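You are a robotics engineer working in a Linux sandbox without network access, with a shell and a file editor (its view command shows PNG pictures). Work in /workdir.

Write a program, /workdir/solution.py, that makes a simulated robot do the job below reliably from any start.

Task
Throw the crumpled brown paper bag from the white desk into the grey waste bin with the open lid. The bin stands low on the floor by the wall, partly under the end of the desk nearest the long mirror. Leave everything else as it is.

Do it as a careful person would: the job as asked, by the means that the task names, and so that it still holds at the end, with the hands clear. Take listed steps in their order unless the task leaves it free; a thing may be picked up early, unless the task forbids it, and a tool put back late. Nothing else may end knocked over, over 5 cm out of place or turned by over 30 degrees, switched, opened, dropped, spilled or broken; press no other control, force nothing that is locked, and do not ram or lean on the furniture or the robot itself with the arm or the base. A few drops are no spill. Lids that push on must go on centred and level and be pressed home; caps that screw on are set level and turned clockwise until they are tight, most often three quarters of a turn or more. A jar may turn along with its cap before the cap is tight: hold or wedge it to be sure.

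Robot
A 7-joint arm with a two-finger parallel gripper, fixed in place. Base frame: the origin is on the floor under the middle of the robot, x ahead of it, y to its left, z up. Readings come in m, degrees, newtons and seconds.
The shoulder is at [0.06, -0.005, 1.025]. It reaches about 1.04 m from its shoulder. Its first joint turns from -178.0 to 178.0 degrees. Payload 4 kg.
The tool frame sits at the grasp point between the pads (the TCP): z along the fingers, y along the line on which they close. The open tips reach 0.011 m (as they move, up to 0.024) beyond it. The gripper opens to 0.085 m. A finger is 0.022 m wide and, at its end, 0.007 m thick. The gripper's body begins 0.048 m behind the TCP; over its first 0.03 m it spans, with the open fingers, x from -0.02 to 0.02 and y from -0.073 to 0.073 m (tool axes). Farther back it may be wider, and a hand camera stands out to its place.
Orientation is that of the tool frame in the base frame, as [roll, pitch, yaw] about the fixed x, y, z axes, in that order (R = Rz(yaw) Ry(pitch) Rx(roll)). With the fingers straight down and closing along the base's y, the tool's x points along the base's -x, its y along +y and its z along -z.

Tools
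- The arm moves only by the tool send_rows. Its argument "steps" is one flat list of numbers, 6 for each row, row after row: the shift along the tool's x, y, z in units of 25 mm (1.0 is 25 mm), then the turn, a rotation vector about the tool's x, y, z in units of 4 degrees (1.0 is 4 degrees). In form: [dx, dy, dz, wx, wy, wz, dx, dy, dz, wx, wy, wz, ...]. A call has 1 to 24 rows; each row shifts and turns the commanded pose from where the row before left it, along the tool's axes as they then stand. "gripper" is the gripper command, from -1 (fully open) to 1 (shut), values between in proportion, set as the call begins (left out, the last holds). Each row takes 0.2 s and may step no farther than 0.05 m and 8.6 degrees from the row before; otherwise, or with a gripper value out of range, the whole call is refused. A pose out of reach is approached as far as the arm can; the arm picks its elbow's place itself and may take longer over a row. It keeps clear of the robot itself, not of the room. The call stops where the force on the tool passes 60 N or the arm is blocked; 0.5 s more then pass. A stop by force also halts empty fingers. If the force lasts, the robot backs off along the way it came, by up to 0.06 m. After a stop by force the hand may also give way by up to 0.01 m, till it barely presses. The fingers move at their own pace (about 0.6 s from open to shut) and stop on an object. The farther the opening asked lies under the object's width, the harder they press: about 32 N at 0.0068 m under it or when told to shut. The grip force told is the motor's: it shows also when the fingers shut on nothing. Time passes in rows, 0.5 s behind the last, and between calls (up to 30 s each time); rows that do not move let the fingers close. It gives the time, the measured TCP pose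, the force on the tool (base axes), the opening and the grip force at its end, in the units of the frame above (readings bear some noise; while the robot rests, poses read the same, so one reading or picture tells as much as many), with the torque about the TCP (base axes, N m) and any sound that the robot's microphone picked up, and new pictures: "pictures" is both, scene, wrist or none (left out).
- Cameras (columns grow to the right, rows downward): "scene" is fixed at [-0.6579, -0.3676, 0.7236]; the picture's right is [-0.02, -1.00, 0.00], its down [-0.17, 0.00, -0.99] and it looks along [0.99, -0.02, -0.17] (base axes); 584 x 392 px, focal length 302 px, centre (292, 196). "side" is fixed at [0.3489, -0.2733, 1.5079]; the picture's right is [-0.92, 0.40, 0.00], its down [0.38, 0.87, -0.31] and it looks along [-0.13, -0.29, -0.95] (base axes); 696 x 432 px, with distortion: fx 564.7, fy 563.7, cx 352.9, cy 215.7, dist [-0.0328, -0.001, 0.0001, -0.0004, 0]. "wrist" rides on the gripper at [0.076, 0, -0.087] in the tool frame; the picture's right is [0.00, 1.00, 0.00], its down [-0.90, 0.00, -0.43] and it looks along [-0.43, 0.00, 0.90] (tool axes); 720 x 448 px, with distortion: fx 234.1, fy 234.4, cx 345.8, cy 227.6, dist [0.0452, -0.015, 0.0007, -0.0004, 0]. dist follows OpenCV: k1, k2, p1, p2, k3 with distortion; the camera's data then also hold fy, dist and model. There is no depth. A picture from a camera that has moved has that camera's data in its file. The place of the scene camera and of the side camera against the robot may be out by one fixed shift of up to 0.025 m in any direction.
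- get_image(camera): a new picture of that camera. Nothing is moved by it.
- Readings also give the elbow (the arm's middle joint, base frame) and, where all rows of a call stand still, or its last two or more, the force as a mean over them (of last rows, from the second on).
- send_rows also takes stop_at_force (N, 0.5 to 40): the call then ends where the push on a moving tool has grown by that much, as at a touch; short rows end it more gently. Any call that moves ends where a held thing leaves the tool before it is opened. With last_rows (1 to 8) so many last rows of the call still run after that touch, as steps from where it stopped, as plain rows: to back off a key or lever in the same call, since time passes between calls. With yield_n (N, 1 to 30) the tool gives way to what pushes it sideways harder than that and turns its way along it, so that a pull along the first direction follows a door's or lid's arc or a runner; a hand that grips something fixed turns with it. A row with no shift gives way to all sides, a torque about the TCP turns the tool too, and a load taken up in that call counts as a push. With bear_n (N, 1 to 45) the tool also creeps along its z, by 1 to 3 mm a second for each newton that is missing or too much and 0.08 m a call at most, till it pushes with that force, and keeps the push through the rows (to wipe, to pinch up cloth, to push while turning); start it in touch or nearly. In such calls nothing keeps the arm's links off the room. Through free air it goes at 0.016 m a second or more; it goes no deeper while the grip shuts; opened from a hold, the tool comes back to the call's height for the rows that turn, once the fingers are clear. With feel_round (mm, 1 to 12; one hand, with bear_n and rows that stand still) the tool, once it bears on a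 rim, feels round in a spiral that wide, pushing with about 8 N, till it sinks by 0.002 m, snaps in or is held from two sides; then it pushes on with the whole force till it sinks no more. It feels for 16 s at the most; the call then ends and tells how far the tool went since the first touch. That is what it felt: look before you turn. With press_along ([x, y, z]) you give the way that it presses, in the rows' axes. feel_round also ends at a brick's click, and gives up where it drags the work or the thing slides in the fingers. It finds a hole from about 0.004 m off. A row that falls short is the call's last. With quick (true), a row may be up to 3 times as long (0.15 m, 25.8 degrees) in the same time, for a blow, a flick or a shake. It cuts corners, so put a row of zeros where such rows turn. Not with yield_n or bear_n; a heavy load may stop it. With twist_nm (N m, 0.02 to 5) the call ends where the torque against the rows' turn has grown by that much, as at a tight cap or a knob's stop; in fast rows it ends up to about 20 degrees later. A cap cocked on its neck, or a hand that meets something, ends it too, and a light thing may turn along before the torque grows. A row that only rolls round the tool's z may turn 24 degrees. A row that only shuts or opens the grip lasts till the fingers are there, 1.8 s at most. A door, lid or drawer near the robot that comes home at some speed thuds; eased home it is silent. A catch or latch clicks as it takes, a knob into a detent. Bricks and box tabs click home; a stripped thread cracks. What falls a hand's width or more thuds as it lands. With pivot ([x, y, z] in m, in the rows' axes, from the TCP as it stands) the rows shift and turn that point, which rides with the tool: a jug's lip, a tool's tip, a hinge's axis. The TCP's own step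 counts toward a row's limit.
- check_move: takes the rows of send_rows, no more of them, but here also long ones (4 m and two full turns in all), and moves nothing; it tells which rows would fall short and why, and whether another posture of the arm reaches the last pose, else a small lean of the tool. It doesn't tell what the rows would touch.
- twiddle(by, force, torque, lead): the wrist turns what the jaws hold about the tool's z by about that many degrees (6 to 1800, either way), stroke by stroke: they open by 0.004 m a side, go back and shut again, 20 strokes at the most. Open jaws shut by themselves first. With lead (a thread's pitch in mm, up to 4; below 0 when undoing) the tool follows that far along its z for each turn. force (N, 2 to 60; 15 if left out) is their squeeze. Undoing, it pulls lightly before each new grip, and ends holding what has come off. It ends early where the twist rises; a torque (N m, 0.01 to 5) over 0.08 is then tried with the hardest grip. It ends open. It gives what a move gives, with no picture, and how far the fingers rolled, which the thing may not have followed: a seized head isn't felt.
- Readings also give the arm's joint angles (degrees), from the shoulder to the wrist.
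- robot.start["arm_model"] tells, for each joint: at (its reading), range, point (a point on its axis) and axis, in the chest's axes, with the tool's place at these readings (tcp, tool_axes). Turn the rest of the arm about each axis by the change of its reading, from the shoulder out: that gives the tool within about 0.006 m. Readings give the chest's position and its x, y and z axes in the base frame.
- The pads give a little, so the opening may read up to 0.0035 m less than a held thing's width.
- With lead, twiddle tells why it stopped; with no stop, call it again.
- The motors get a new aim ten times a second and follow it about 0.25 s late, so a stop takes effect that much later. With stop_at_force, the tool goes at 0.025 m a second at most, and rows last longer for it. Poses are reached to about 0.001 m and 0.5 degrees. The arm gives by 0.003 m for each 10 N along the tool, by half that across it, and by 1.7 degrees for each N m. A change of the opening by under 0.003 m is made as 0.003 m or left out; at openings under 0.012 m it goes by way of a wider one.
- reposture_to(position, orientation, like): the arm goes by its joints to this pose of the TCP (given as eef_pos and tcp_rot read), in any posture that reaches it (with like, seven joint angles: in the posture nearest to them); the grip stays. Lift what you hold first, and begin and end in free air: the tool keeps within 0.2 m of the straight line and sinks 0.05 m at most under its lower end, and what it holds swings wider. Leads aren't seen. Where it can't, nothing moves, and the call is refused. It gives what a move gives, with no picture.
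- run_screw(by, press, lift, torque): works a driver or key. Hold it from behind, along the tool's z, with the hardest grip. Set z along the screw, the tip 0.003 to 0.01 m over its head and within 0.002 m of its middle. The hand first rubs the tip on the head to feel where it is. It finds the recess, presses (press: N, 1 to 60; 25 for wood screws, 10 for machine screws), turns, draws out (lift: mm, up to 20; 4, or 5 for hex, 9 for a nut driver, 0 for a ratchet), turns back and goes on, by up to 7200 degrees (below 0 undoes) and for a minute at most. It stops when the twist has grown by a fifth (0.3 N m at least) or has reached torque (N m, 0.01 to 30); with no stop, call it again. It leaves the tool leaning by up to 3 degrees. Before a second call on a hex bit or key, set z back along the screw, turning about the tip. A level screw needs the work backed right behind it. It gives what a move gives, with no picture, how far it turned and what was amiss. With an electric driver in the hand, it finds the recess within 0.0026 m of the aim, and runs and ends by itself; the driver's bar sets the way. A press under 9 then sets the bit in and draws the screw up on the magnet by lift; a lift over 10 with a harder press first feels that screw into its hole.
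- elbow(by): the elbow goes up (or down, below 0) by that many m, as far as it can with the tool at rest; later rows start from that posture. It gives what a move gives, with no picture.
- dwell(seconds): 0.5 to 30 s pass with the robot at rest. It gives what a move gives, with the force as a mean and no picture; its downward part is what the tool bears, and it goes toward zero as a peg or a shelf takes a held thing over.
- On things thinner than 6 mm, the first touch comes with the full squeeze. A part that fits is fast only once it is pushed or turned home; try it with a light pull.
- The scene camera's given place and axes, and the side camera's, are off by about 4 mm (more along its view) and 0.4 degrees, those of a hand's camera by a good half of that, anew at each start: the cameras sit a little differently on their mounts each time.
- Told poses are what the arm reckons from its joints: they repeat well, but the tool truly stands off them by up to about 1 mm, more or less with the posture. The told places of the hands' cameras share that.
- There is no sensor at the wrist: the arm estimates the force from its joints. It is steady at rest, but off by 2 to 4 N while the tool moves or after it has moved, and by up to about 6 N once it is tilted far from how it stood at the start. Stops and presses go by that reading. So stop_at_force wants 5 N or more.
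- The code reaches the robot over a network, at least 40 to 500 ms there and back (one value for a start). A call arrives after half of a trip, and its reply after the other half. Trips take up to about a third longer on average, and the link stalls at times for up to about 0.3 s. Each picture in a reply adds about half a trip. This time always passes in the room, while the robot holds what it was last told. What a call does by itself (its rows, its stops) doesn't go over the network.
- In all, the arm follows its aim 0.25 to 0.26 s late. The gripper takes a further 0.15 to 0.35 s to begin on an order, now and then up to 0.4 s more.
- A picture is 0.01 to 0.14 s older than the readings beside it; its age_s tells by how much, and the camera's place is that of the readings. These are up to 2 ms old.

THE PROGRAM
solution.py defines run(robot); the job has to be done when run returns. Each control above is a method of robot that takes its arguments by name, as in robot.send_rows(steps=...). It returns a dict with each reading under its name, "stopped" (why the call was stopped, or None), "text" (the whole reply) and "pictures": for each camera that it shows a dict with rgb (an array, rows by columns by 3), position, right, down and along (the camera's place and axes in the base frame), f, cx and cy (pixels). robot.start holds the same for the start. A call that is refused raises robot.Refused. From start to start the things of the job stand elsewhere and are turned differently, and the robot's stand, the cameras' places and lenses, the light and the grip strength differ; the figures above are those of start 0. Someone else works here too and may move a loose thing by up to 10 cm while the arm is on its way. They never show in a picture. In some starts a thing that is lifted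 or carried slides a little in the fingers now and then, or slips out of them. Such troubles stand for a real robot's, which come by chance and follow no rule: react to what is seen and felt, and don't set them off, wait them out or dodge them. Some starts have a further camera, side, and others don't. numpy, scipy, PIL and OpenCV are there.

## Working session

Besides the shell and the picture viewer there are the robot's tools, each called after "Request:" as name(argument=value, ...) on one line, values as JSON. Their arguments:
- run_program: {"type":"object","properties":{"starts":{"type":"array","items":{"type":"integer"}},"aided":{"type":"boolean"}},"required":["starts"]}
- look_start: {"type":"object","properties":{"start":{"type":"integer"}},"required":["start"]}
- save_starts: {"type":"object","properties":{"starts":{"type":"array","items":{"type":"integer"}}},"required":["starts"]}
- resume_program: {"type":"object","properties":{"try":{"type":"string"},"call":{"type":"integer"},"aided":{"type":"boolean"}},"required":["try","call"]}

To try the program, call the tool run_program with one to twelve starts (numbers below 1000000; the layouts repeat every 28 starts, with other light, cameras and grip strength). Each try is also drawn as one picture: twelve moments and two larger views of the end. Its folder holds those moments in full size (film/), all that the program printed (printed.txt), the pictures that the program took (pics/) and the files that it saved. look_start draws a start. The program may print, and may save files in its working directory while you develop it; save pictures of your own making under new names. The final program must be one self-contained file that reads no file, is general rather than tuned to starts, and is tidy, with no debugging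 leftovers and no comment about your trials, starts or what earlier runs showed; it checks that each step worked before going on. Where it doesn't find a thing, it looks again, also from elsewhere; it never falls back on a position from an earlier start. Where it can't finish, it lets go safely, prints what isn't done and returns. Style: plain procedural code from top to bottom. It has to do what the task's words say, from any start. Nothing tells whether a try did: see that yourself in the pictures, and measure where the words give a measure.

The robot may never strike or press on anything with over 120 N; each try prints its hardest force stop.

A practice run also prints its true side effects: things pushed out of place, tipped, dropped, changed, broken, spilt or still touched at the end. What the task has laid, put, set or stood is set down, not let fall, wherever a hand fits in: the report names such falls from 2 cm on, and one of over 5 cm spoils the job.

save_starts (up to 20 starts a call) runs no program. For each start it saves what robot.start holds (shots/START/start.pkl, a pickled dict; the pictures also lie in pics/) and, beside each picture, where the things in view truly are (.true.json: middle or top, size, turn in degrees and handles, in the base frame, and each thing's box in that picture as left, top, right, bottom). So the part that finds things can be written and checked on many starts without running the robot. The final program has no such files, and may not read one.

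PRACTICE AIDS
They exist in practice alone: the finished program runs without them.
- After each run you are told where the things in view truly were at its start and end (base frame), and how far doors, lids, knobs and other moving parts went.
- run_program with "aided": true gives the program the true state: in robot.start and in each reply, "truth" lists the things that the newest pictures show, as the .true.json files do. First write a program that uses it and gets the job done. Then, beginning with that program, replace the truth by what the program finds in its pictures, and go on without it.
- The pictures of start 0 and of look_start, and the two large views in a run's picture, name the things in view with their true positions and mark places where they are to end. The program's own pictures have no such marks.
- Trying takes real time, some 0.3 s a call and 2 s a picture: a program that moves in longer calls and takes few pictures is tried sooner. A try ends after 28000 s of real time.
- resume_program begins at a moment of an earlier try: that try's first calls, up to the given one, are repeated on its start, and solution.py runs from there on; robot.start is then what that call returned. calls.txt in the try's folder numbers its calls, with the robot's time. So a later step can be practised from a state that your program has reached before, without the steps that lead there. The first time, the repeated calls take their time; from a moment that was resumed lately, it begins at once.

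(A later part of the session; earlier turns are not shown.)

View /workdir/runs/014_start407/film.png

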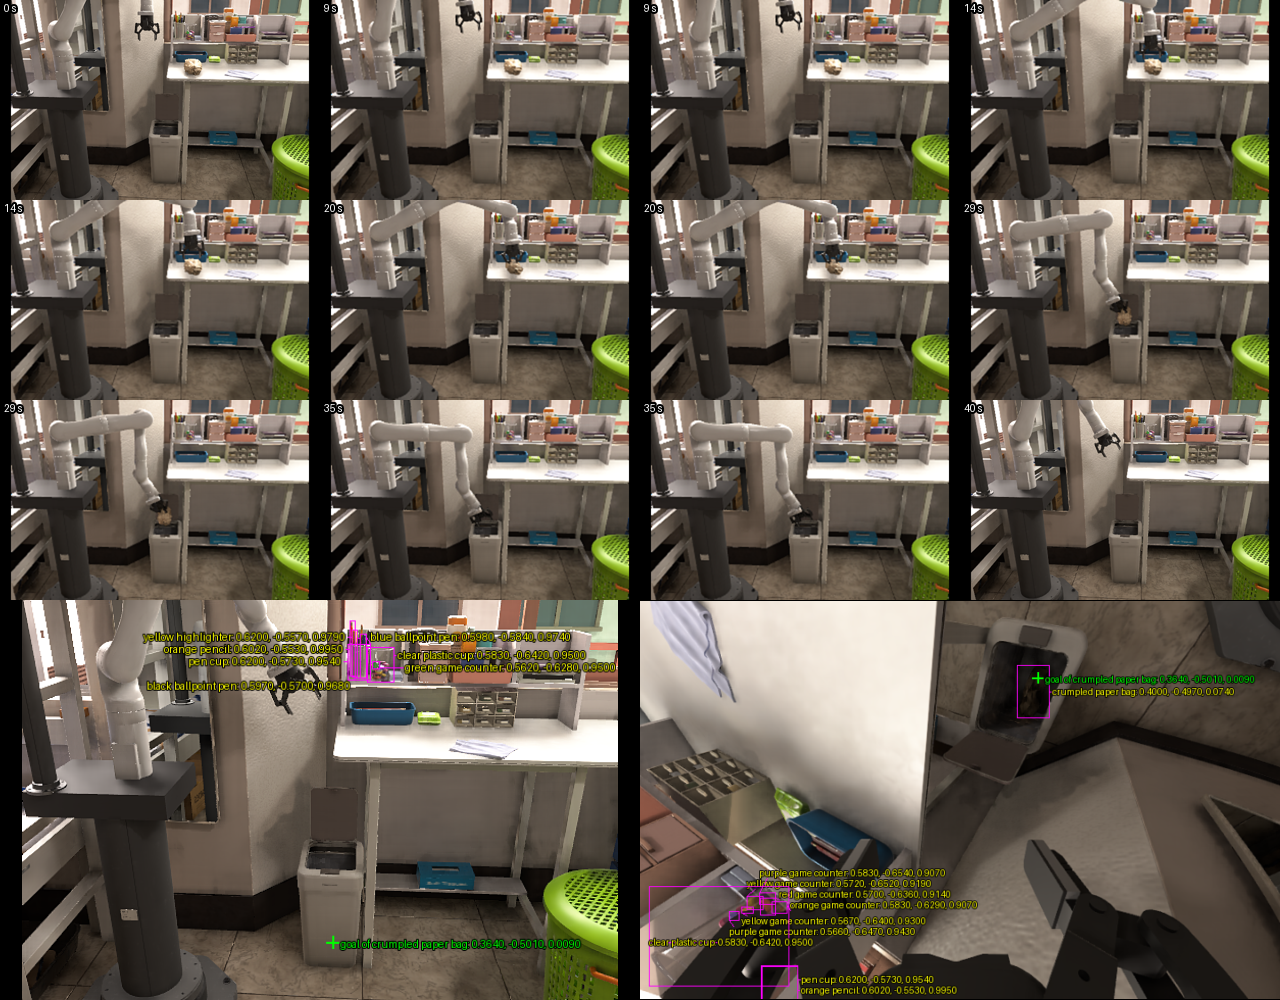

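Request:
run_program(starts=[412,413,414,415,416,417,418,419])

```text
start 412: the program ran to its end; ended at 44 s after 15 calls; force stops 0; side effects: none; picture: runs/015_start412/film.png
truly, at the start (base frame, m): crumpled paper bag middle [0.298, -0.659, 0.783]; grey waste bin top [0.326, -0.501, 0.009], turned -90.0 degrees
truly, at the end (base frame, m): crumpled paper bag middle [0.342, -0.54, 0.044]; grey waste bin top [0.326, -0.501, 0.009], turned -90.0 degrees; black ballpoint pen middle [0.547, -0.57, 0.968], turned -90.0 degrees; green game counter middle [0.512, -0.628, 0.95], turned -128.0 degrees; orange pencil middle [0.552, -0.553, 0.995], turned -90.0 degrees; red game counter middle [0.52, -0.636, 0.914], turned -89.0 degrees; pink game counter middle [0.522, -0.629, 0.938], turned -82.0 degrees; pink game counter middle [0.529, -0.627, 0.924], turned -83.0 degrees; yellow game counter middle [0.517, -0.64, 0.93], turned -88.0 degrees; orange game counter middle [0.533, -0.629, 0.907], turned -90.0 degrees; blue ballpoint pen middle [0.548, -0.584, 0.974], turned -90.0 degrees; yellow game counter middle [0.534, -0.623, 0.946], turned -82.0 degrees; pen cup middle [0.57, -0.573, 0.954], turned -90.0 degrees; purple game counter middle [0.517, -0.647, 0.943], turned -77.0 degrees; yellow highlighter middle [0.571, -0.557, 0.979], turned -90.0 degrees; green game counter middle [0.54, -0.626, 0.934], turned -83.0 degrees
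truly, parts that move: bin lid turns from 0 (shut) to 92 (open) degrees: 92 at the start, 92 to 92 on the way, 92 at the end; bin button slides from 0 (shut) to 5 (open) mm: -0 at the start, -0 to -0 on the way, -0 at the end
Done: the bag lies in the bin.

start 413: the program ran to its end; ended at 46 s after 15 calls; force stops 0; side effects: none; picture: runs/015_start413/film.png
truly, at the start (base frame, m): crumpled paper bag middle [0.398, -0.659, 0.783]; grey waste bin top [0.371, -0.501, 0.009], turned -90.0 degrees
truly, at the end (base frame, m): crumpled paper bag middle [0.385, -0.544, 0.045]; grey waste bin top [0.371, -0.501, 0.009], turned -90.0 degrees; green game counter middle [0.612, -0.628, 0.95], turned -128.0 degrees; black ballpoint pen middle [0.647, -0.57, 0.968], turned -90.0 degrees; red game counter middle [0.62, -0.636, 0.914], turned -89.0 degrees; pink game counter middle [0.622, -0.629, 0.938], turned -82.0 degrees; yellow game counter middle [0.617, -0.64, 0.93], turned -88.0 degrees; pink game counter middle [0.629, -0.627, 0.924], turned -83.0 degrees; orange pencil middle [0.652, -0.553, 0.995], turned -90.0 degrees; orange game counter middle [0.633, -0.629, 0.907], turned -90.0 degrees; blue ballpoint pen middle [0.648, -0.584, 0.974], turned -90.0 degrees; purple game counter middle [0.616, -0.647, 0.943], turned -77.0 degrees; yellow game counter middle [0.634, -0.623, 0.946], turned -82.0 degrees; green game counter middle [0.64, -0.626, 0.934], turned -83.0 degrees; pen cup middle [0.67, -0.573, 0.954], turned -90.0 degrees; yellow highlighter middle [0.67, -0.557, 0.979], turned -90.0 degrees
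truly, parts that move: bin lid turns from 0 (shut) to 92 (open) degrees: 92 at the start, 92 to 92 on the way, 92 at the end; bin button slides from 0 (shut) to 5 (open) mm: -0 at the start, -0 to -0 on the way, -0 at the end
Done: the bag lies in the bin.

start 414: the program ran to its end; ended at 41 s after 15 calls; force stops 0; side effects: none; picture: runs/015_start414/film.png
truly, at the start (base frame, m): crumpled paper bag middle [0.348, -0.659, 0.783]; grey waste bin top [0.421, -0.501, 0.009], turned -90.0 degrees
truly, at the end (base frame, m): crumpled paper bag middle [0.416, -0.454, 0.049]; grey waste bin top [0.421, -0.501, 0.009], turned -90.0 degrees; black ballpoint pen middle [0.597, -0.57, 0.968], turned -90.0 degrees; green game counter middle [0.562, -0.628, 0.95], turned -128.0 degrees; orange pencil middle [0.602, -0.553, 0.995], turned -90.0 degrees; red game counter middle [0.57, -0.636, 0.914], turned -89.0 degrees; pink game counter middle [0.572, -0.629, 0.938], turned -82.0 degrees; pink game counter middle [0.579, -0.627, 0.924], turned -83.0 degrees; blue ballpoint pen middle [0.598, -0.584, 0.974], turned -90.0 degrees; orange game counter middle [0.583, -0.629, 0.907], turned -90.0 degrees; yellow game counter middle [0.567, -0.64, 0.93], turned -88.0 degrees; pen cup middle [0.62, -0.573, 0.954], turned -90.0 degrees; yellow game counter middle [0.584, -0.623, 0.946], turned -82.0 degrees; yellow highlighter middle [0.621, -0.557, 0.979], turned -90.0 degrees; purple game counter middle [0.567, -0.647, 0.943], turned -77.0 degrees; yellow game counter middle [0.573, -0.652, 0.919], turned -89.0 degrees
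truly, parts that move: bin lid turns from 0 (shut) to 92 (open) degrees: 92 at the start, 92 to 92 on the way, 92 at the end; bin button slides from 0 (shut) to 5 (open) mm: -0 at the start, -0 to -0 on the way, -0 at the end
Done: the bag lies in the bin.

start 415: the program ran to its end; ended at 47 s after 15 calls; force stops 0; side effects: none; picture: runs/015_start415/film.png
truly, at the start (base frame, m): crumpled paper bag middle [0.348, -0.659, 0.783]; grey waste bin top [0.42, -0.501, 0.009], turned -90.0 degrees
truly, at the end (base frame, m): crumpled paper bag middle [0.43, -0.463, 0.047]; grey waste bin top [0.42, -0.501, 0.009], turned -90.0 degrees; black ballpoint pen middle [0.597, -0.57, 0.968], turned -90.0 degrees; orange pencil middle [0.602, -0.553, 0.995], turned -90.0 degrees; red game counter middle [0.57, -0.636, 0.914], turned -89.0 degrees; blue ballpoint pen middle [0.598, -0.584, 0.974], turned -90.0 degrees; orange game counter middle [0.583, -0.629, 0.907], turned -90.0 degrees; pen cup middle [0.62, -0.573, 0.954], turned -90.0 degrees; yellow game counter middle [0.572, -0.652, 0.919], turned -89.0 degrees; clear plastic cup middle [0.583, -0.642, 0.95], turned -90.0 degrees; black ballpoint pen middle [0.586, -0.638, 0.788], turned -91.0 degrees; purple game counter middle [0.583, -0.654, 0.907], turned -89.0 degrees; black ballpoint pen middle [0.614, -0.597, 0.979], turned -90.0 degrees; pink game counter middle [0.58, -0.658, 0.932], turned -82.0 degrees; red ballpoint pen middle [0.605, -0.635, 0.788], turned -86.0 degrees; crayon box middle [0.591, -0.645, 0.769], turned -89.0 degrees
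truly, parts that move: lower pink drawer slides from 0 (shut) to 90 (open) mm: 0 at the start, 0 to 0 on the way, 0 at the end; upper pink drawer slides from 0 (shut) to 90 (open) mm: 0 at the start, 0 to 0 on the way, 0 at the end; bin lid turns from 0 (shut) to 92 (open) degrees: 92 at the start, 92 to 92 on the way, 92 at the end; bin button slides from 0 (shut) to 5 (open) mm: -0 at the start, -0 to -0 on the way, -0 at the end
Done: the bag lies in the bin.

start 416: the program ran to its end; ended at 48 s after 15 calls; force stops 0; side effects: none; picture: runs/015_start416/film.png
truly, at the start (base frame, m): crumpled paper bag middle [0.398, -0.609, 0.783]
truly, at the end (base frame, m): crumpled paper bag middle [0.458, -0.43, 0.047]; grey waste bin top [0.443, -0.451, 0.009], turned -90.0 degrees; black ballpoint pen middle [0.647, -0.52, 0.968], turned -90.0 degrees; orange pencil middle [0.652, -0.503, 0.995], turned -90.0 degrees; red game counter middle [0.62, -0.586, 0.914], turned -89.0 degrees; blue ballpoint pen middle [0.648, -0.534, 0.974], turned -90.0 degrees; orange game counter middle [0.633, -0.579, 0.907], turned -90.0 degrees; pen cup middle [0.67, -0.523, 0.954], turned -90.0 degrees; yellow highlighter middle [0.671, -0.507, 0.979], turned -90.0 degrees; yellow game counter middle [0.623, -0.602, 0.919], turned -89.0 degrees; clear plastic cup middle [0.633, -0.592, 0.95], turned -90.0 degrees; purple game counter middle [0.633, -0.605, 0.907], turned -89.0 degrees; black ballpoint pen middle [0.664, -0.547, 0.979], turned -90.0 degrees; red ballpoint pen middle [0.655, -0.585, 0.788], turned -86.0 degrees; white ballpoint pen middle [0.682, -0.545, 0.978], turned -90.0 degrees; yellow pencil middle [0.695, -0.529, 0.986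], turned -90.0 degrees
truly, parts that move: lower pink drawer slides from 0 (shut) to 90 (open) mm: 0 at the start, 0 to 0 on the way, 0 at the end; upper pink drawer slides from 0 (shut) to 90 (open) mm: 0 at the start, 0 to 0 on the way, 0 at the end; bin lid turns from 0 (shut) to 92 (open) degrees: 92 at the start, 92 to 92 on the way, 92 at the end; bin button slides from 0 (shut) to 5 (open) mm: -0 at the start, -0 to -0 on the way, -0 at the end
Done: the bag lies in the bin.

start 417: the program ran to its end; ended at 41 s after 15 calls; force stops 0; side effects: none; picture: runs/015_start417/film.png
truly, at the start (base frame, m): crumpled paper bag middle [0.398, -0.659, 0.783]; grey waste bin top [0.486, -0.501, 0.009], turned -90.0 degrees; orange pencil middle [0.652, -0.553, 0.995], turned -90.0 degrees; black ballpoint pen middle [0.647, -0.57, 0.968], turned -90.0 degrees; yellow highlighter middle [0.67, -0.557, 0.979], turned -90.0 degrees; blue ballpoint pen middle [0.648, -0.584, 0.974], turned -90.0 degrees; pen cup middle [0.67, -0.573, 0.954], turned -90.0 degrees; black ballpoint pen middle [0.664, -0.597, 0.979], turned -90.0 degrees; green glue bottle middle [0.72, -0.552, 0.968], turned -90.0 degrees; yellow pencil middle [0.695, -0.579, 0.986], turned -90.0 degrees; green game counter middle [0.612, -0.628, 0.95], turned -128.0 degrees; white ballpoint pen middle [0.682, -0.595, 0.978], turned -90.0 degrees; yellow game counter middle [0.634, -0.623, 0.946], turned -82.0 degrees; pink game counter middle [0.622, -0.629, 0.938], turned -82.0 degrees; pink game counter middle [0.629, -0.627, 0.924], turned -83.0 degrees; green game counter middle [0.64, -0.626, 0.934], turned -83.0 degrees
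truly, at the end (base frame, m): crumpled paper bag middle [0.521, -0.513, 0.041]; grey waste bin top [0.486, -0.501, 0.009], turned -90.0 degrees; black ballpoint pen middle [0.647, -0.57, 0.968], turned -90.0 degrees; green game counter middle [0.612, -0.628, 0.95], turned -128.0 degrees; orange pencil middle [0.652, -0.553, 0.995], turned -90.0 degrees; red game counter middle [0.62, -0.636, 0.914], turned -89.0 degrees; pink game counter middle [0.622, -0.629, 0.938], turned -82.0 degrees; pink game counter middle [0.629, -0.627, 0.924], turned -83.0 degrees; blue ballpoint pen middle [0.648, -0.584, 0.974], turned -90.0 degrees; orange game counter middle [0.633, -0.629, 0.907], turned -90.0 degrees; yellow game counter middle [0.617, -0.64, 0.93], turned -88.0 degrees; pen cup middle [0.67, -0.573, 0.954], turned -90.0 degrees; yellow game counter middle [0.634, -0.623, 0.946], turned -82.0 degrees; yellow highlighter middle [0.67, -0.557, 0.979], turned -90.0 degrees; green game counter middle [0.64, -0.626, 0.934], turned -83.0 degrees; purple game counter middle [0.616, -0.647, 0.943], turned -77.0 degrees
truly, parts that move: bin lid turns from 0 (shut) to 92 (open) degrees: 92 at the start, 92 to 92 on the way, 92 at the end; bin button slides from 0 (shut) to 5 (open) mm: -0 at the start, -0 to -0 on the way, -0 at the end
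Done: the bag lies in the bin.

start 418: the program ran to its end; ended at 49 s after 15 calls; force stops 0; side effects: none; picture: runs/015_start418/film.png
truly, at the start (base frame, m): crumpled paper bag middle [0.348, -0.659, 0.783]; grey waste bin top [0.346, -0.501, 0.009], turned -90.0 degrees
truly, at the end (base frame, m): crumpled paper bag middle [0.372, -0.504, 0.039]; grey waste bin top [0.346, -0.501, 0.009], turned -90.0 degrees; black ballpoint pen middle [0.597, -0.57, 0.968], turned -90.0 degrees; green game counter middle [0.562, -0.628, 0.95], turned -128.0 degrees; red game counter middle [0.57, -0.636, 0.914], turned -89.0 degrees; pink game counter middle [0.572, -0.629, 0.938], turned -82.0 degrees; orange pencil middle [0.602, -0.553, 0.995], turned -90.0 degrees; pink game counter middle [0.579, -0.627, 0.924], turned -83.0 degrees; blue ballpoint pen middle [0.598, -0.584, 0.974], turned -90.0 degrees; purple game counter middle [0.566, -0.647, 0.943], turned -77.0 degrees; pen cup middle [0.62, -0.573, 0.954], turned -90.0 degrees; yellow highlighter middle [0.62, -0.557, 0.979], turned -90.0 degrees; clear plastic cup middle [0.583, -0.642, 0.95], turned -90.0 degrees; black ballpoint pen middle [0.586, -0.638, 0.788], turned -91.0 degrees; purple game counter middle [0.583, -0.654, 0.907], turned -89.0 degrees; pink game counter middle [0.58, -0.658, 0.932], turned -82.0 degrees
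truly, parts that move: bin lid turns from 0 (shut) to 92 (open) degrees: 92 at the start, 92 to 92 on the way, 92 at the end; bin button slides from 0 (shut) to 5 (open) mm: -0 at the start, -0 to -0 on the way, -0 at the end
Done: the bag lies in the bin.

start 419: the program ran to its end; ended at 41 s after 15 calls; force stops 0; side effects: none; picture: runs/015_start419/film.png
truly, at the start (base frame, m): crumpled paper bag middle [0.298, -0.659, 0.783]; grey waste bin top [0.388, -0.501, 0.009], turned -90.0 degrees
truly, at the end (base frame, m): crumpled paper bag middle [0.412, -0.48, 0.038]; grey waste bin top [0.388, -0.501, 0.009], turned -90.0 degrees; black ballpoint pen middle [0.547, -0.57, 0.968], turned -90.0 degrees; orange pencil middle [0.552, -0.553, 0.995], turned -90.0 degrees; red game counter middle [0.52, -0.636, 0.914], turned -89.0 degrees; pink game counter middle [0.529, -0.627, 0.924], turned -83.0 degrees; blue ballpoint pen middle [0.548, -0.584, 0.974], turned -90.0 degrees; orange game counter middle [0.533, -0.629, 0.907], turned -90.0 degrees; yellow game counter middle [0.517, -0.64, 0.93], turned -88.0 degrees; pen cup middle [0.57, -0.573, 0.954], turned -90.0 degrees; yellow highlighter middle [0.57, -0.557, 0.979], turned -90.0 degrees; purple game counter middle [0.516, -0.647, 0.943], turned -77.0 degrees; orange game counter middle [0.543, -0.632, 0.918], turned -87.0 degrees; yellow game counter middle [0.522, -0.652, 0.919], turned -89.0 degrees; clear plastic cup middle [0.533, -0.642, 0.95], turned -90.0 degrees; purple game counter middle [0.533, -0.654, 0.907], turned -89.0 degrees
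truly, parts that move: lower pink drawer slides from 0 (shut) to 90 (open) mm: 0 at the start, 0 to 0 on the way, 0 at the end; upper pink drawer slides from 0 (shut) to 90 (open) mm: 0 at the start, 0 to 0 on the way, 0 at the end; bin lid turns from 0 (shut) to 92 (open) degrees: 92 at the start, 92 to 92 on the way, 92 at the end; bin button slides from 0 (shut) to 5 (open) mm: -0 at the start, -0 to -0 on the way, -0 at the end
Done: the bag lies in the bin.
```

Request:
run_program(starts=[420,421,422,423,424,425,426,427])

```text
start 420: the program ran to its end; ended at 43 s after 15 calls; force stops 0; side effects: none; picture: runs/016_start420/film.png
truly, at the start (base frame, m): crumpled paper bag middle [0.348, -0.659, 0.783]; grey waste bin top [0.325, -0.501, 0.009], turned -90.0 degrees
truly, at the end (base frame, m): crumpled paper bag middle [0.286, -0.482, 0.048]; grey waste bin top [0.325, -0.501, 0.009], turned -90.0 degrees; black ballpoint pen middle [0.597, -0.57, 0.968], turned -90.0 degrees; orange pencil middle [0.602, -0.553, 0.995], turned -90.0 degrees; blue ballpoint pen middle [0.598, -0.584, 0.974], turned -90.0 degrees; pen cup middle [0.62, -0.573, 0.954], turned -90.0 degrees; yellow highlighter middle [0.62, -0.557, 0.979], turned -90.0 degrees; clear plastic cup middle [0.583, -0.642, 0.95], turned -90.0 degrees; black ballpoint pen middle [0.586, -0.638, 0.788], turned -91.0 degrees; black ballpoint pen middle [0.614, -0.597, 0.979], turned -90.0 degrees; red ballpoint pen middle [0.605, -0.635, 0.788], turned -86.0 degrees; crayon box middle [0.591, -0.645, 0.769], turned -89.0 degrees; white ballpoint pen middle [0.632, -0.595, 0.978], turned -90.0 degrees; yellow pencil middle [0.645, -0.579, 0.986], turned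 -90.0 degrees; blue card case middle [0.594, -0.695, 0.905], turned -90.0 degrees; blue card case middle [0.596, -0.695, 0.916], turned -88.0 degrees
truly, parts that move: lower pink drawer slides from 0 (shut) to 90 (open) mm: 0 at the start, 0 to 0 on the way, 0 at the end; bin lid turns from 0 (shut) to 92 (open) degrees: 92 at the start, 92 to 92 on the way, 92 at the end; bin button slides from 0 (shut) to 5 (open) mm: -0 at the start, -0 to -0 on the way, -0 at the end
Done: the bag lies in the bin.

start 421: the program ran to its end; ended at 42 s after 15 calls; force stops 0; side effects: none; picture: runs/016_start421/film.png
truly, at the start (base frame, m): crumpled paper bag middle [0.398, -0.659, 0.783]; grey waste bin top [0.366, -0.501, 0.009], turned -90.0 degrees
truly, at the end (base frame, m): crumpled paper bag middle [0.365, -0.495, 0.039]; grey waste bin top [0.366, -0.501, 0.009], turned -90.0 degrees; black ballpoint pen middle [0.647, -0.57, 0.968], turned -90.0 degrees; orange pencil middle [0.652, -0.553, 0.995], turned -90.0 degrees; blue ballpoint pen middle [0.648, -0.584, 0.974], turned -90.0 degrees; pen cup middle [0.67, -0.573, 0.954], turned -90.0 degrees; yellow highlighter middle [0.67, -0.557, 0.979], turned -90.0 degrees; clear plastic cup middle [0.633, -0.642, 0.95], turned -90.0 degrees; black ballpoint pen middle [0.636, -0.638, 0.788], turned -91.0 degrees; black ballpoint pen middle [0.664, -0.597, 0.979], turned -90.0 degrees; green highlighter middle [0.683, -0.565, 0.974], turned -90.0 degrees; crayon box middle [0.641, -0.645, 0.769], turned -89.0 degrees; red ballpoint pen middle [0.655, -0.635, 0.788], turned -86.0 degrees; white ballpoint pen middle [0.682, -0.595, 0.978], turned -90.0 degrees; yellow pencil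 middle [0.695, -0.579, 0.986], turned -90.0 degrees; blue card case middle [0.644, -0.695, 0.905], turned -90.0 degrees
truly, parts that move: lower pink drawer slides from 0 (shut) to 90 (open) mm: 0 at the start, 0 to 0 on the way, 0 at the end; bin lid turns from 0 (shut) to 92 (open) degrees: 92 at the start, 92 to 92 on the way, 92 at the end; bin button slides from 0 (shut) to 5 (open) mm: -0 at the start, -0 to -0 on the way, -0 at the end
Done: the bag lies in the bin.

start 422: the program ran to its end; ended at 49 s after 15 calls; force stops 0; side effects: none; picture: runs/016_start422/film.png
truly, at the start (base frame, m): crumpled paper bag middle [0.398, -0.659, 0.783]; grey waste bin top [0.401, -0.501, 0.009], turned -90.0 degrees
truly, at the end (base frame, m): crumpled paper bag middle [0.384, -0.513, 0.039]; grey waste bin top [0.401, -0.501, 0.009], turned -90.0 degrees; black ballpoint pen middle [0.647, -0.57, 0.968], turned -90.0 degrees; orange pencil middle [0.652, -0.553, 0.995], turned -90.0 degrees; blue ballpoint pen middle [0.648, -0.584, 0.974], turned -90.0 degrees; pen cup middle [0.67, -0.573, 0.954], turned -90.0 degrees; yellow highlighter middle [0.67, -0.557, 0.979], turned -90.0 degrees; clear plastic cup middle [0.633, -0.642, 0.95], turned -90.0 degrees; black ballpoint pen middle [0.636, -0.638, 0.788], turned -91.0 degrees; black ballpoint pen middle [0.664, -0.597, 0.979], turned -90.0 degrees; green highlighter middle [0.683, -0.565, 0.974], turned -90.0 degrees; red ballpoint pen middle [0.655, -0.635, 0.788], turned -86.0 degrees; crayon box middle [0.641, -0.645, 0.769], turned -89.0 degrees; white ballpoint pen middle [0.682, -0.595, 0.978], turned -90.0 degrees; yellow pencil middle [0.695, -0.579, 0.986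], turned -90.0 degrees; blue card case middle [0.644, -0.695, 0.905], turned -90.0 degrees
truly, parts that move: lower pink drawer slides from 0 (shut) to 90 (open) mm: 0 at the start, 0 to 0 on the way, 0 at the end; bin lid turns from 0 (shut) to 92 (open) degrees: 92 at the start, 92 to 92 on the way, 92 at the end; bin button slides from 0 (shut) to 5 (open) mm: -0 at the start, -0 to -0 on the way, -0 at the end
Done: the bag lies in the bin.

start 423: the program ran to its end; ended at 41 s after 15 calls; force stops 0; side effects: none; picture: runs/016_start423/film.png
truly, at the start (base frame, m): crumpled paper bag middle [0.398, -0.659, 0.783]; grey waste bin top [0.478, -0.501, 0.009], turned -90.0 degrees
truly, at the end (base frame, m): crumpled paper bag middle [0.468, -0.542, 0.044]; grey waste bin top [0.478, -0.501, 0.009], turned -90.0 degrees; black ballpoint pen middle [0.647, -0.57, 0.968], turned -90.0 degrees; green game counter middle [0.612, -0.628, 0.95], turned -128.0 degrees; orange pencil middle [0.652, -0.553, 0.995], turned -90.0 degrees; red game counter middle [0.62, -0.636, 0.914], turned -89.0 degrees; pink game counter middle [0.622, -0.629, 0.938], turned -82.0 degrees; pink game counter middle [0.629, -0.627, 0.924], turned -83.0 degrees; blue ballpoint pen middle [0.648, -0.584, 0.974], turned -90.0 degrees; orange game counter middle [0.633, -0.629, 0.907], turned -90.0 degrees; yellow game counter middle [0.617, -0.64, 0.93], turned -88.0 degrees; pen cup middle [0.67, -0.573, 0.954], turned -90.0 degrees; yellow game counter middle [0.634, -0.623, 0.946], turned -82.0 degrees; yellow highlighter middle [0.67, -0.557, 0.979], turned -90.0 degrees; purple game counter middle [0.616, -0.647, 0.943], turned -77.0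 degrees; yellow game counter middle [0.622, -0.652, 0.919], turned -89.0 degrees
truly, parts that move: bin lid turns from 0 (shut) to 92 (open) degrees: 92 at the start, 92 to 92 on the way, 92 at the end; bin button slides from 0 (shut) to 5 (open) mm: -0 at the start, -0 to -0 on the way, -0 at the end
Done: the bag lies in the bin.

start 424: the program ran to its end; ended at 47 s after 15 calls; force stops 0; side effects: none; picture: runs/016_start424/film.png
truly, at the start (base frame, m): crumpled paper bag middle [0.398, -0.659, 0.783]
truly, at the end (base frame, m): crumpled paper bag middle [0.516, -0.494, 0.04]; grey waste bin top [0.5, -0.501, 0.009], turned -90.0 degrees; black ballpoint pen middle [0.647, -0.57, 0.968], turned -90.0 degrees; orange pencil middle [0.652, -0.553, 0.995], turned -90.0 degrees; green game counter middle [0.612, -0.628, 0.95], turned -128.0 degrees; red game counter middle [0.62, -0.636, 0.914], turned -89.0 degrees; pink game counter middle [0.622, -0.629, 0.938], turned -82.0 degrees; pink game counter middle [0.629, -0.627, 0.924], turned -83.0 degrees; blue ballpoint pen middle [0.648, -0.584, 0.974], turned -90.0 degrees; orange game counter middle [0.633, -0.629, 0.907], turned -90.0 degrees; yellow game counter middle [0.617, -0.64, 0.93], turned -88.0 degrees; pen cup middle [0.67, -0.573, 0.954], turned -90.0 degrees; yellow highlighter middle [0.67, -0.557, 0.979], turned -90.0 degrees; yellow game counter middle [0.634, -0.623, 0.946], turned -82.0 degrees; green game counter middle [0.64, -0.626, 0.934], turned -83.0 degrees; purple game counter middle [0.616, -0.647, 0.943], turned -77.0 degrees
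truly, parts that move: bin lid turns from 0 (shut) to 92 (open) degrees: 92 at the start, 92 to 92 on the way, 92 at the end; bin button slides from 0 (shut) to 5 (open) mm: -0 at the start, -0 to -0 on the way, -0 at the end
Done: the bag lies in the bin.

start 425: the program ran to its end; ended at 43 s after 15 calls; force stops 0; side effects: none; picture: runs/016_start425/film.png
truly, at the start (base frame, m): crumpled paper bag middle [0.348, -0.659, 0.783]; grey waste bin top [0.393, -0.501, 0.009], turned -90.0 degrees
truly, at the end (base frame, m): crumpled paper bag middle [0.358, -0.505, 0.039]; grey waste bin top [0.393, -0.501, 0.009], turned -90.0 degrees; black ballpoint pen middle [0.597, -0.57, 0.968], turned -90.0 degrees; orange pencil middle [0.602, -0.553, 0.995], turned -90.0 degrees; red game counter middle [0.57, -0.636, 0.914], turned -89.0 degrees; pink game counter middle [0.579, -0.627, 0.924], turned -83.0 degrees; blue ballpoint pen middle [0.598, -0.584, 0.974], turned -90.0 degrees; orange game counter middle [0.583, -0.629, 0.907], turned -90.0 degrees; yellow game counter middle [0.567, -0.64, 0.93], turned -88.0 degrees; pen cup middle [0.62, -0.573, 0.954], turned -90.0 degrees; yellow highlighter middle [0.621, -0.557, 0.979], turned -90.0 degrees; purple game counter middle [0.567, -0.647, 0.943], turned -77.0 degrees; yellow game counter middle [0.573, -0.652, 0.919], turned -89.0 degrees; clear plastic cup middle [0.583, -0.641, 0.95], turned -90.0 degrees; black ballpoint pen middle [0.586, -0.638, 0.788], turned -91.0 degrees; purple game counter middle [0.583, -0.654, 0.907], turned -89.0 degrees
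truly, parts that move: lower pink drawer slides from 0 (shut) to 90 (open) mm: 0 at the start, 0 to 0 on the way, 0 at the end; bin lid turns from 0 (shut) to 92 (open) degrees: 92 at the start, 92 to 92 on the way, 92 at the end; bin button slides from 0 (shut) to 5 (open) mm: -0 at the start, -0 to -0 on the way, -0 at the end
Done: the bag lies in the bin.

start 426: the program ran to its end; ended at 43 s after 15 calls; force stops 0; side effects: none; picture: runs/016_start426/film.png
truly, at the start (base frame, m): crumpled paper bag middle [0.348, -0.659, 0.783]; grey waste bin top [0.462, -0.501, 0.009], turned -90.0 degrees; orange pencil middle [0.602, -0.553, 0.995], turned -90.0 degrees; black ballpoint pen middle [0.597, -0.57, 0.968], turned -90.0 degrees; green game counter middle [0.562, -0.628, 0.95], turned -128.0 degrees; blue ballpoint pen middle [0.598, -0.584, 0.974], turned -90.0 degrees; pink game counter middle [0.572, -0.629, 0.938], turned -82.0 degrees; yellow highlighter middle [0.62, -0.557, 0.979], turned -90.0 degrees; yellow game counter middle [0.567, -0.64, 0.93], turned -88.0 degrees; pink game counter middle [0.579, -0.627, 0.924], turned -83.0 degrees; yellow game counter middle [0.584, -0.623, 0.946], turned -82.0 degrees; red game counter middle [0.57, -0.636, 0.914], turned -89.0 degrees; pen cup middle [0.62, -0.573, 0.954], turned -90.0 degrees; orange game counter middle [0.583, -0.629, 0.907], turned -90.0 degrees; green game counter middle [0.59, -0.626, 0.934], turned -83.0 degrees; black ballpoint pen middle [0.614, -0.597, 0.979], turned -90.0 degrees
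truly, at the end (base frame, m): crumpled paper bag middle [0.492, -0.488, 0.042]; black ballpoint pen middle [0.597, -0.57, 0.968], turned -90.0 degrees; orange pencil middle [0.602, -0.553, 0.995], turned -90.0 degrees; red game counter middle [0.57, -0.636, 0.914], turned -89.0 degrees; blue ballpoint pen middle [0.598, -0.584, 0.974], turned -90.0 degrees; orange game counter middle [0.583, -0.629, 0.907], turned -90.0 degrees; yellow game counter middle [0.567, -0.64, 0.93], turned -88.0 degrees; pen cup middle [0.62, -0.573, 0.954], turned -90.0 degrees; yellow highlighter middle [0.62, -0.557, 0.979], turned -90.0 degrees; purple game counter middle [0.566, -0.647, 0.943], turned -77.0 degrees; orange game counter middle [0.593, -0.632, 0.918], turned -87.0 degrees; yellow game counter middle [0.572, -0.652, 0.919], turned -89.0 degrees; clear plastic cup middle [0.583, -0.642, 0.95], turned -90.0 degrees; black ballpoint pen middle [0.586, -0.638, 0.788], turned -91.0 degrees; purple game counter middle [0.583, -0.654, 0.907], turned -89.0 degrees; black ballpoint pen middle [0.614, -0.597, 0.979], turned -90.0 degrees
truly, parts that move: lower pink drawer slides from 0 (shut) to 90 (open) mm: 0 at the start, 0 to 0 on the way, 0 at the end; upper pink drawer slides from 0 (shut) to 90 (open) mm: 0 at the start, 0 to 0 on the way, 0 at the end; bin lid turns from 0 (shut) to 92 (open) degrees: 92 at the start, 92 to 92 on the way, 92 at the end; bin button slides from 0 (shut) to 5 (open) mm: -0 at the start, -0 to -0 on the way, -0 at the end
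Done: the bag lies in the bin.

start 427: the program ran to its end; ended at 42 s after 15 calls; force stops 0; side effects: none; picture: runs/016_start427/film.png
truly, at the start (base frame, m): crumpled paper bag middle [0.348, -0.659, 0.783]; grey waste bin top [0.437, -0.501, 0.009], turned -90.0 degrees; orange pencil middle [0.602, -0.553, 0.995], turned -90.0 degrees; black ballpoint pen middle [0.597, -0.57, 0.968], turned -90.0 degrees; yellow highlighter middle [0.621, -0.557, 0.979], turned -90.0 degrees; blue ballpoint pen middle [0.598, -0.584, 0.974], turned -90.0 degrees; pen cup middle [0.62, -0.573, 0.954], turned -90.0 degrees; green highlighter middle [0.634, -0.564, 0.974], turned -90.0 degrees; black ballpoint pen middle [0.614, -0.597, 0.979], turned -90.0 degrees; green game counter middle [0.562, -0.628, 0.95], turned -128.0 degrees; pink game counter middle [0.572, -0.629, 0.938], turned -82.0 degrees; yellow game counter middle [0.584, -0.623, 0.946], turned -82.0 degrees; pink game counter middle [0.579, -0.627, 0.924], turned -83.0 degrees; green game counter middle [0.59, -0.626, 0.934], turned -83.0 degrees; yellow game counter middle [0.567, -0.64, 0.93], turned -88.0 degrees; red game counter middle [0.57, -0.636, 0.914], turned -89.0 degrees
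truly, at the end (base frame, m): crumpled paper bag middle [0.455, -0.533, 0.047]; grey waste bin top [0.437, -0.501, 0.009], turned -90.0 degrees; black ballpoint pen middle [0.597, -0.57, 0.968], turned -90.0 degrees; green game counter middle [0.562, -0.628, 0.95], turned -128.0 degrees; orange pencil middle [0.602, -0.553, 0.995], turned -90.0 degrees; red game counter middle [0.57, -0.636, 0.914], turned -89.0 degrees; pink game counter middle [0.579, -0.627, 0.924], turned -83.0 degrees; blue ballpoint pen middle [0.598, -0.584, 0.974], turned -90.0 degrees; orange game counter middle [0.583, -0.629, 0.907], turned -90.0 degrees; yellow game counter middle [0.567, -0.64, 0.93], turned -88.0 degrees; pen cup middle [0.62, -0.573, 0.954], turned -90.0 degrees; yellow highlighter middle [0.621, -0.557, 0.979], turned -90.0 degrees; purple game counter middle [0.567, -0.647, 0.943], turned -77.0 degrees; yellow game counter middle [0.573, -0.652, 0.919], turned -89.0 degrees; clear plastic cup middle [0.583, -0.641, 0.95], turned -90.0 degrees; black ballpoint pen middle [0.586, -0.638, 0.788], turned -91.0 degrees
truly, parts that move: bin lid turns from 0 (shut) to 92 (open) degrees: 92 at the start, 92 to 92 on the way, 92 at the end; bin button slides from 0 (shut) to 5 (open) mm: -0 at the start, -0 to -0 on the way, -0 at the end
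Done: the bag lies in the bin.
```

```bash
cd /workdir && md5sum solution.py final_v1.py && grep -cE "truth|pickle|open\(|^\s*(log|show)\(" solution.py
```

```text
c74d35e65b2646984124b9beea73409b  solution.py
c74d35e65b2646984124b9beea73409b  final_v1.py
0
```

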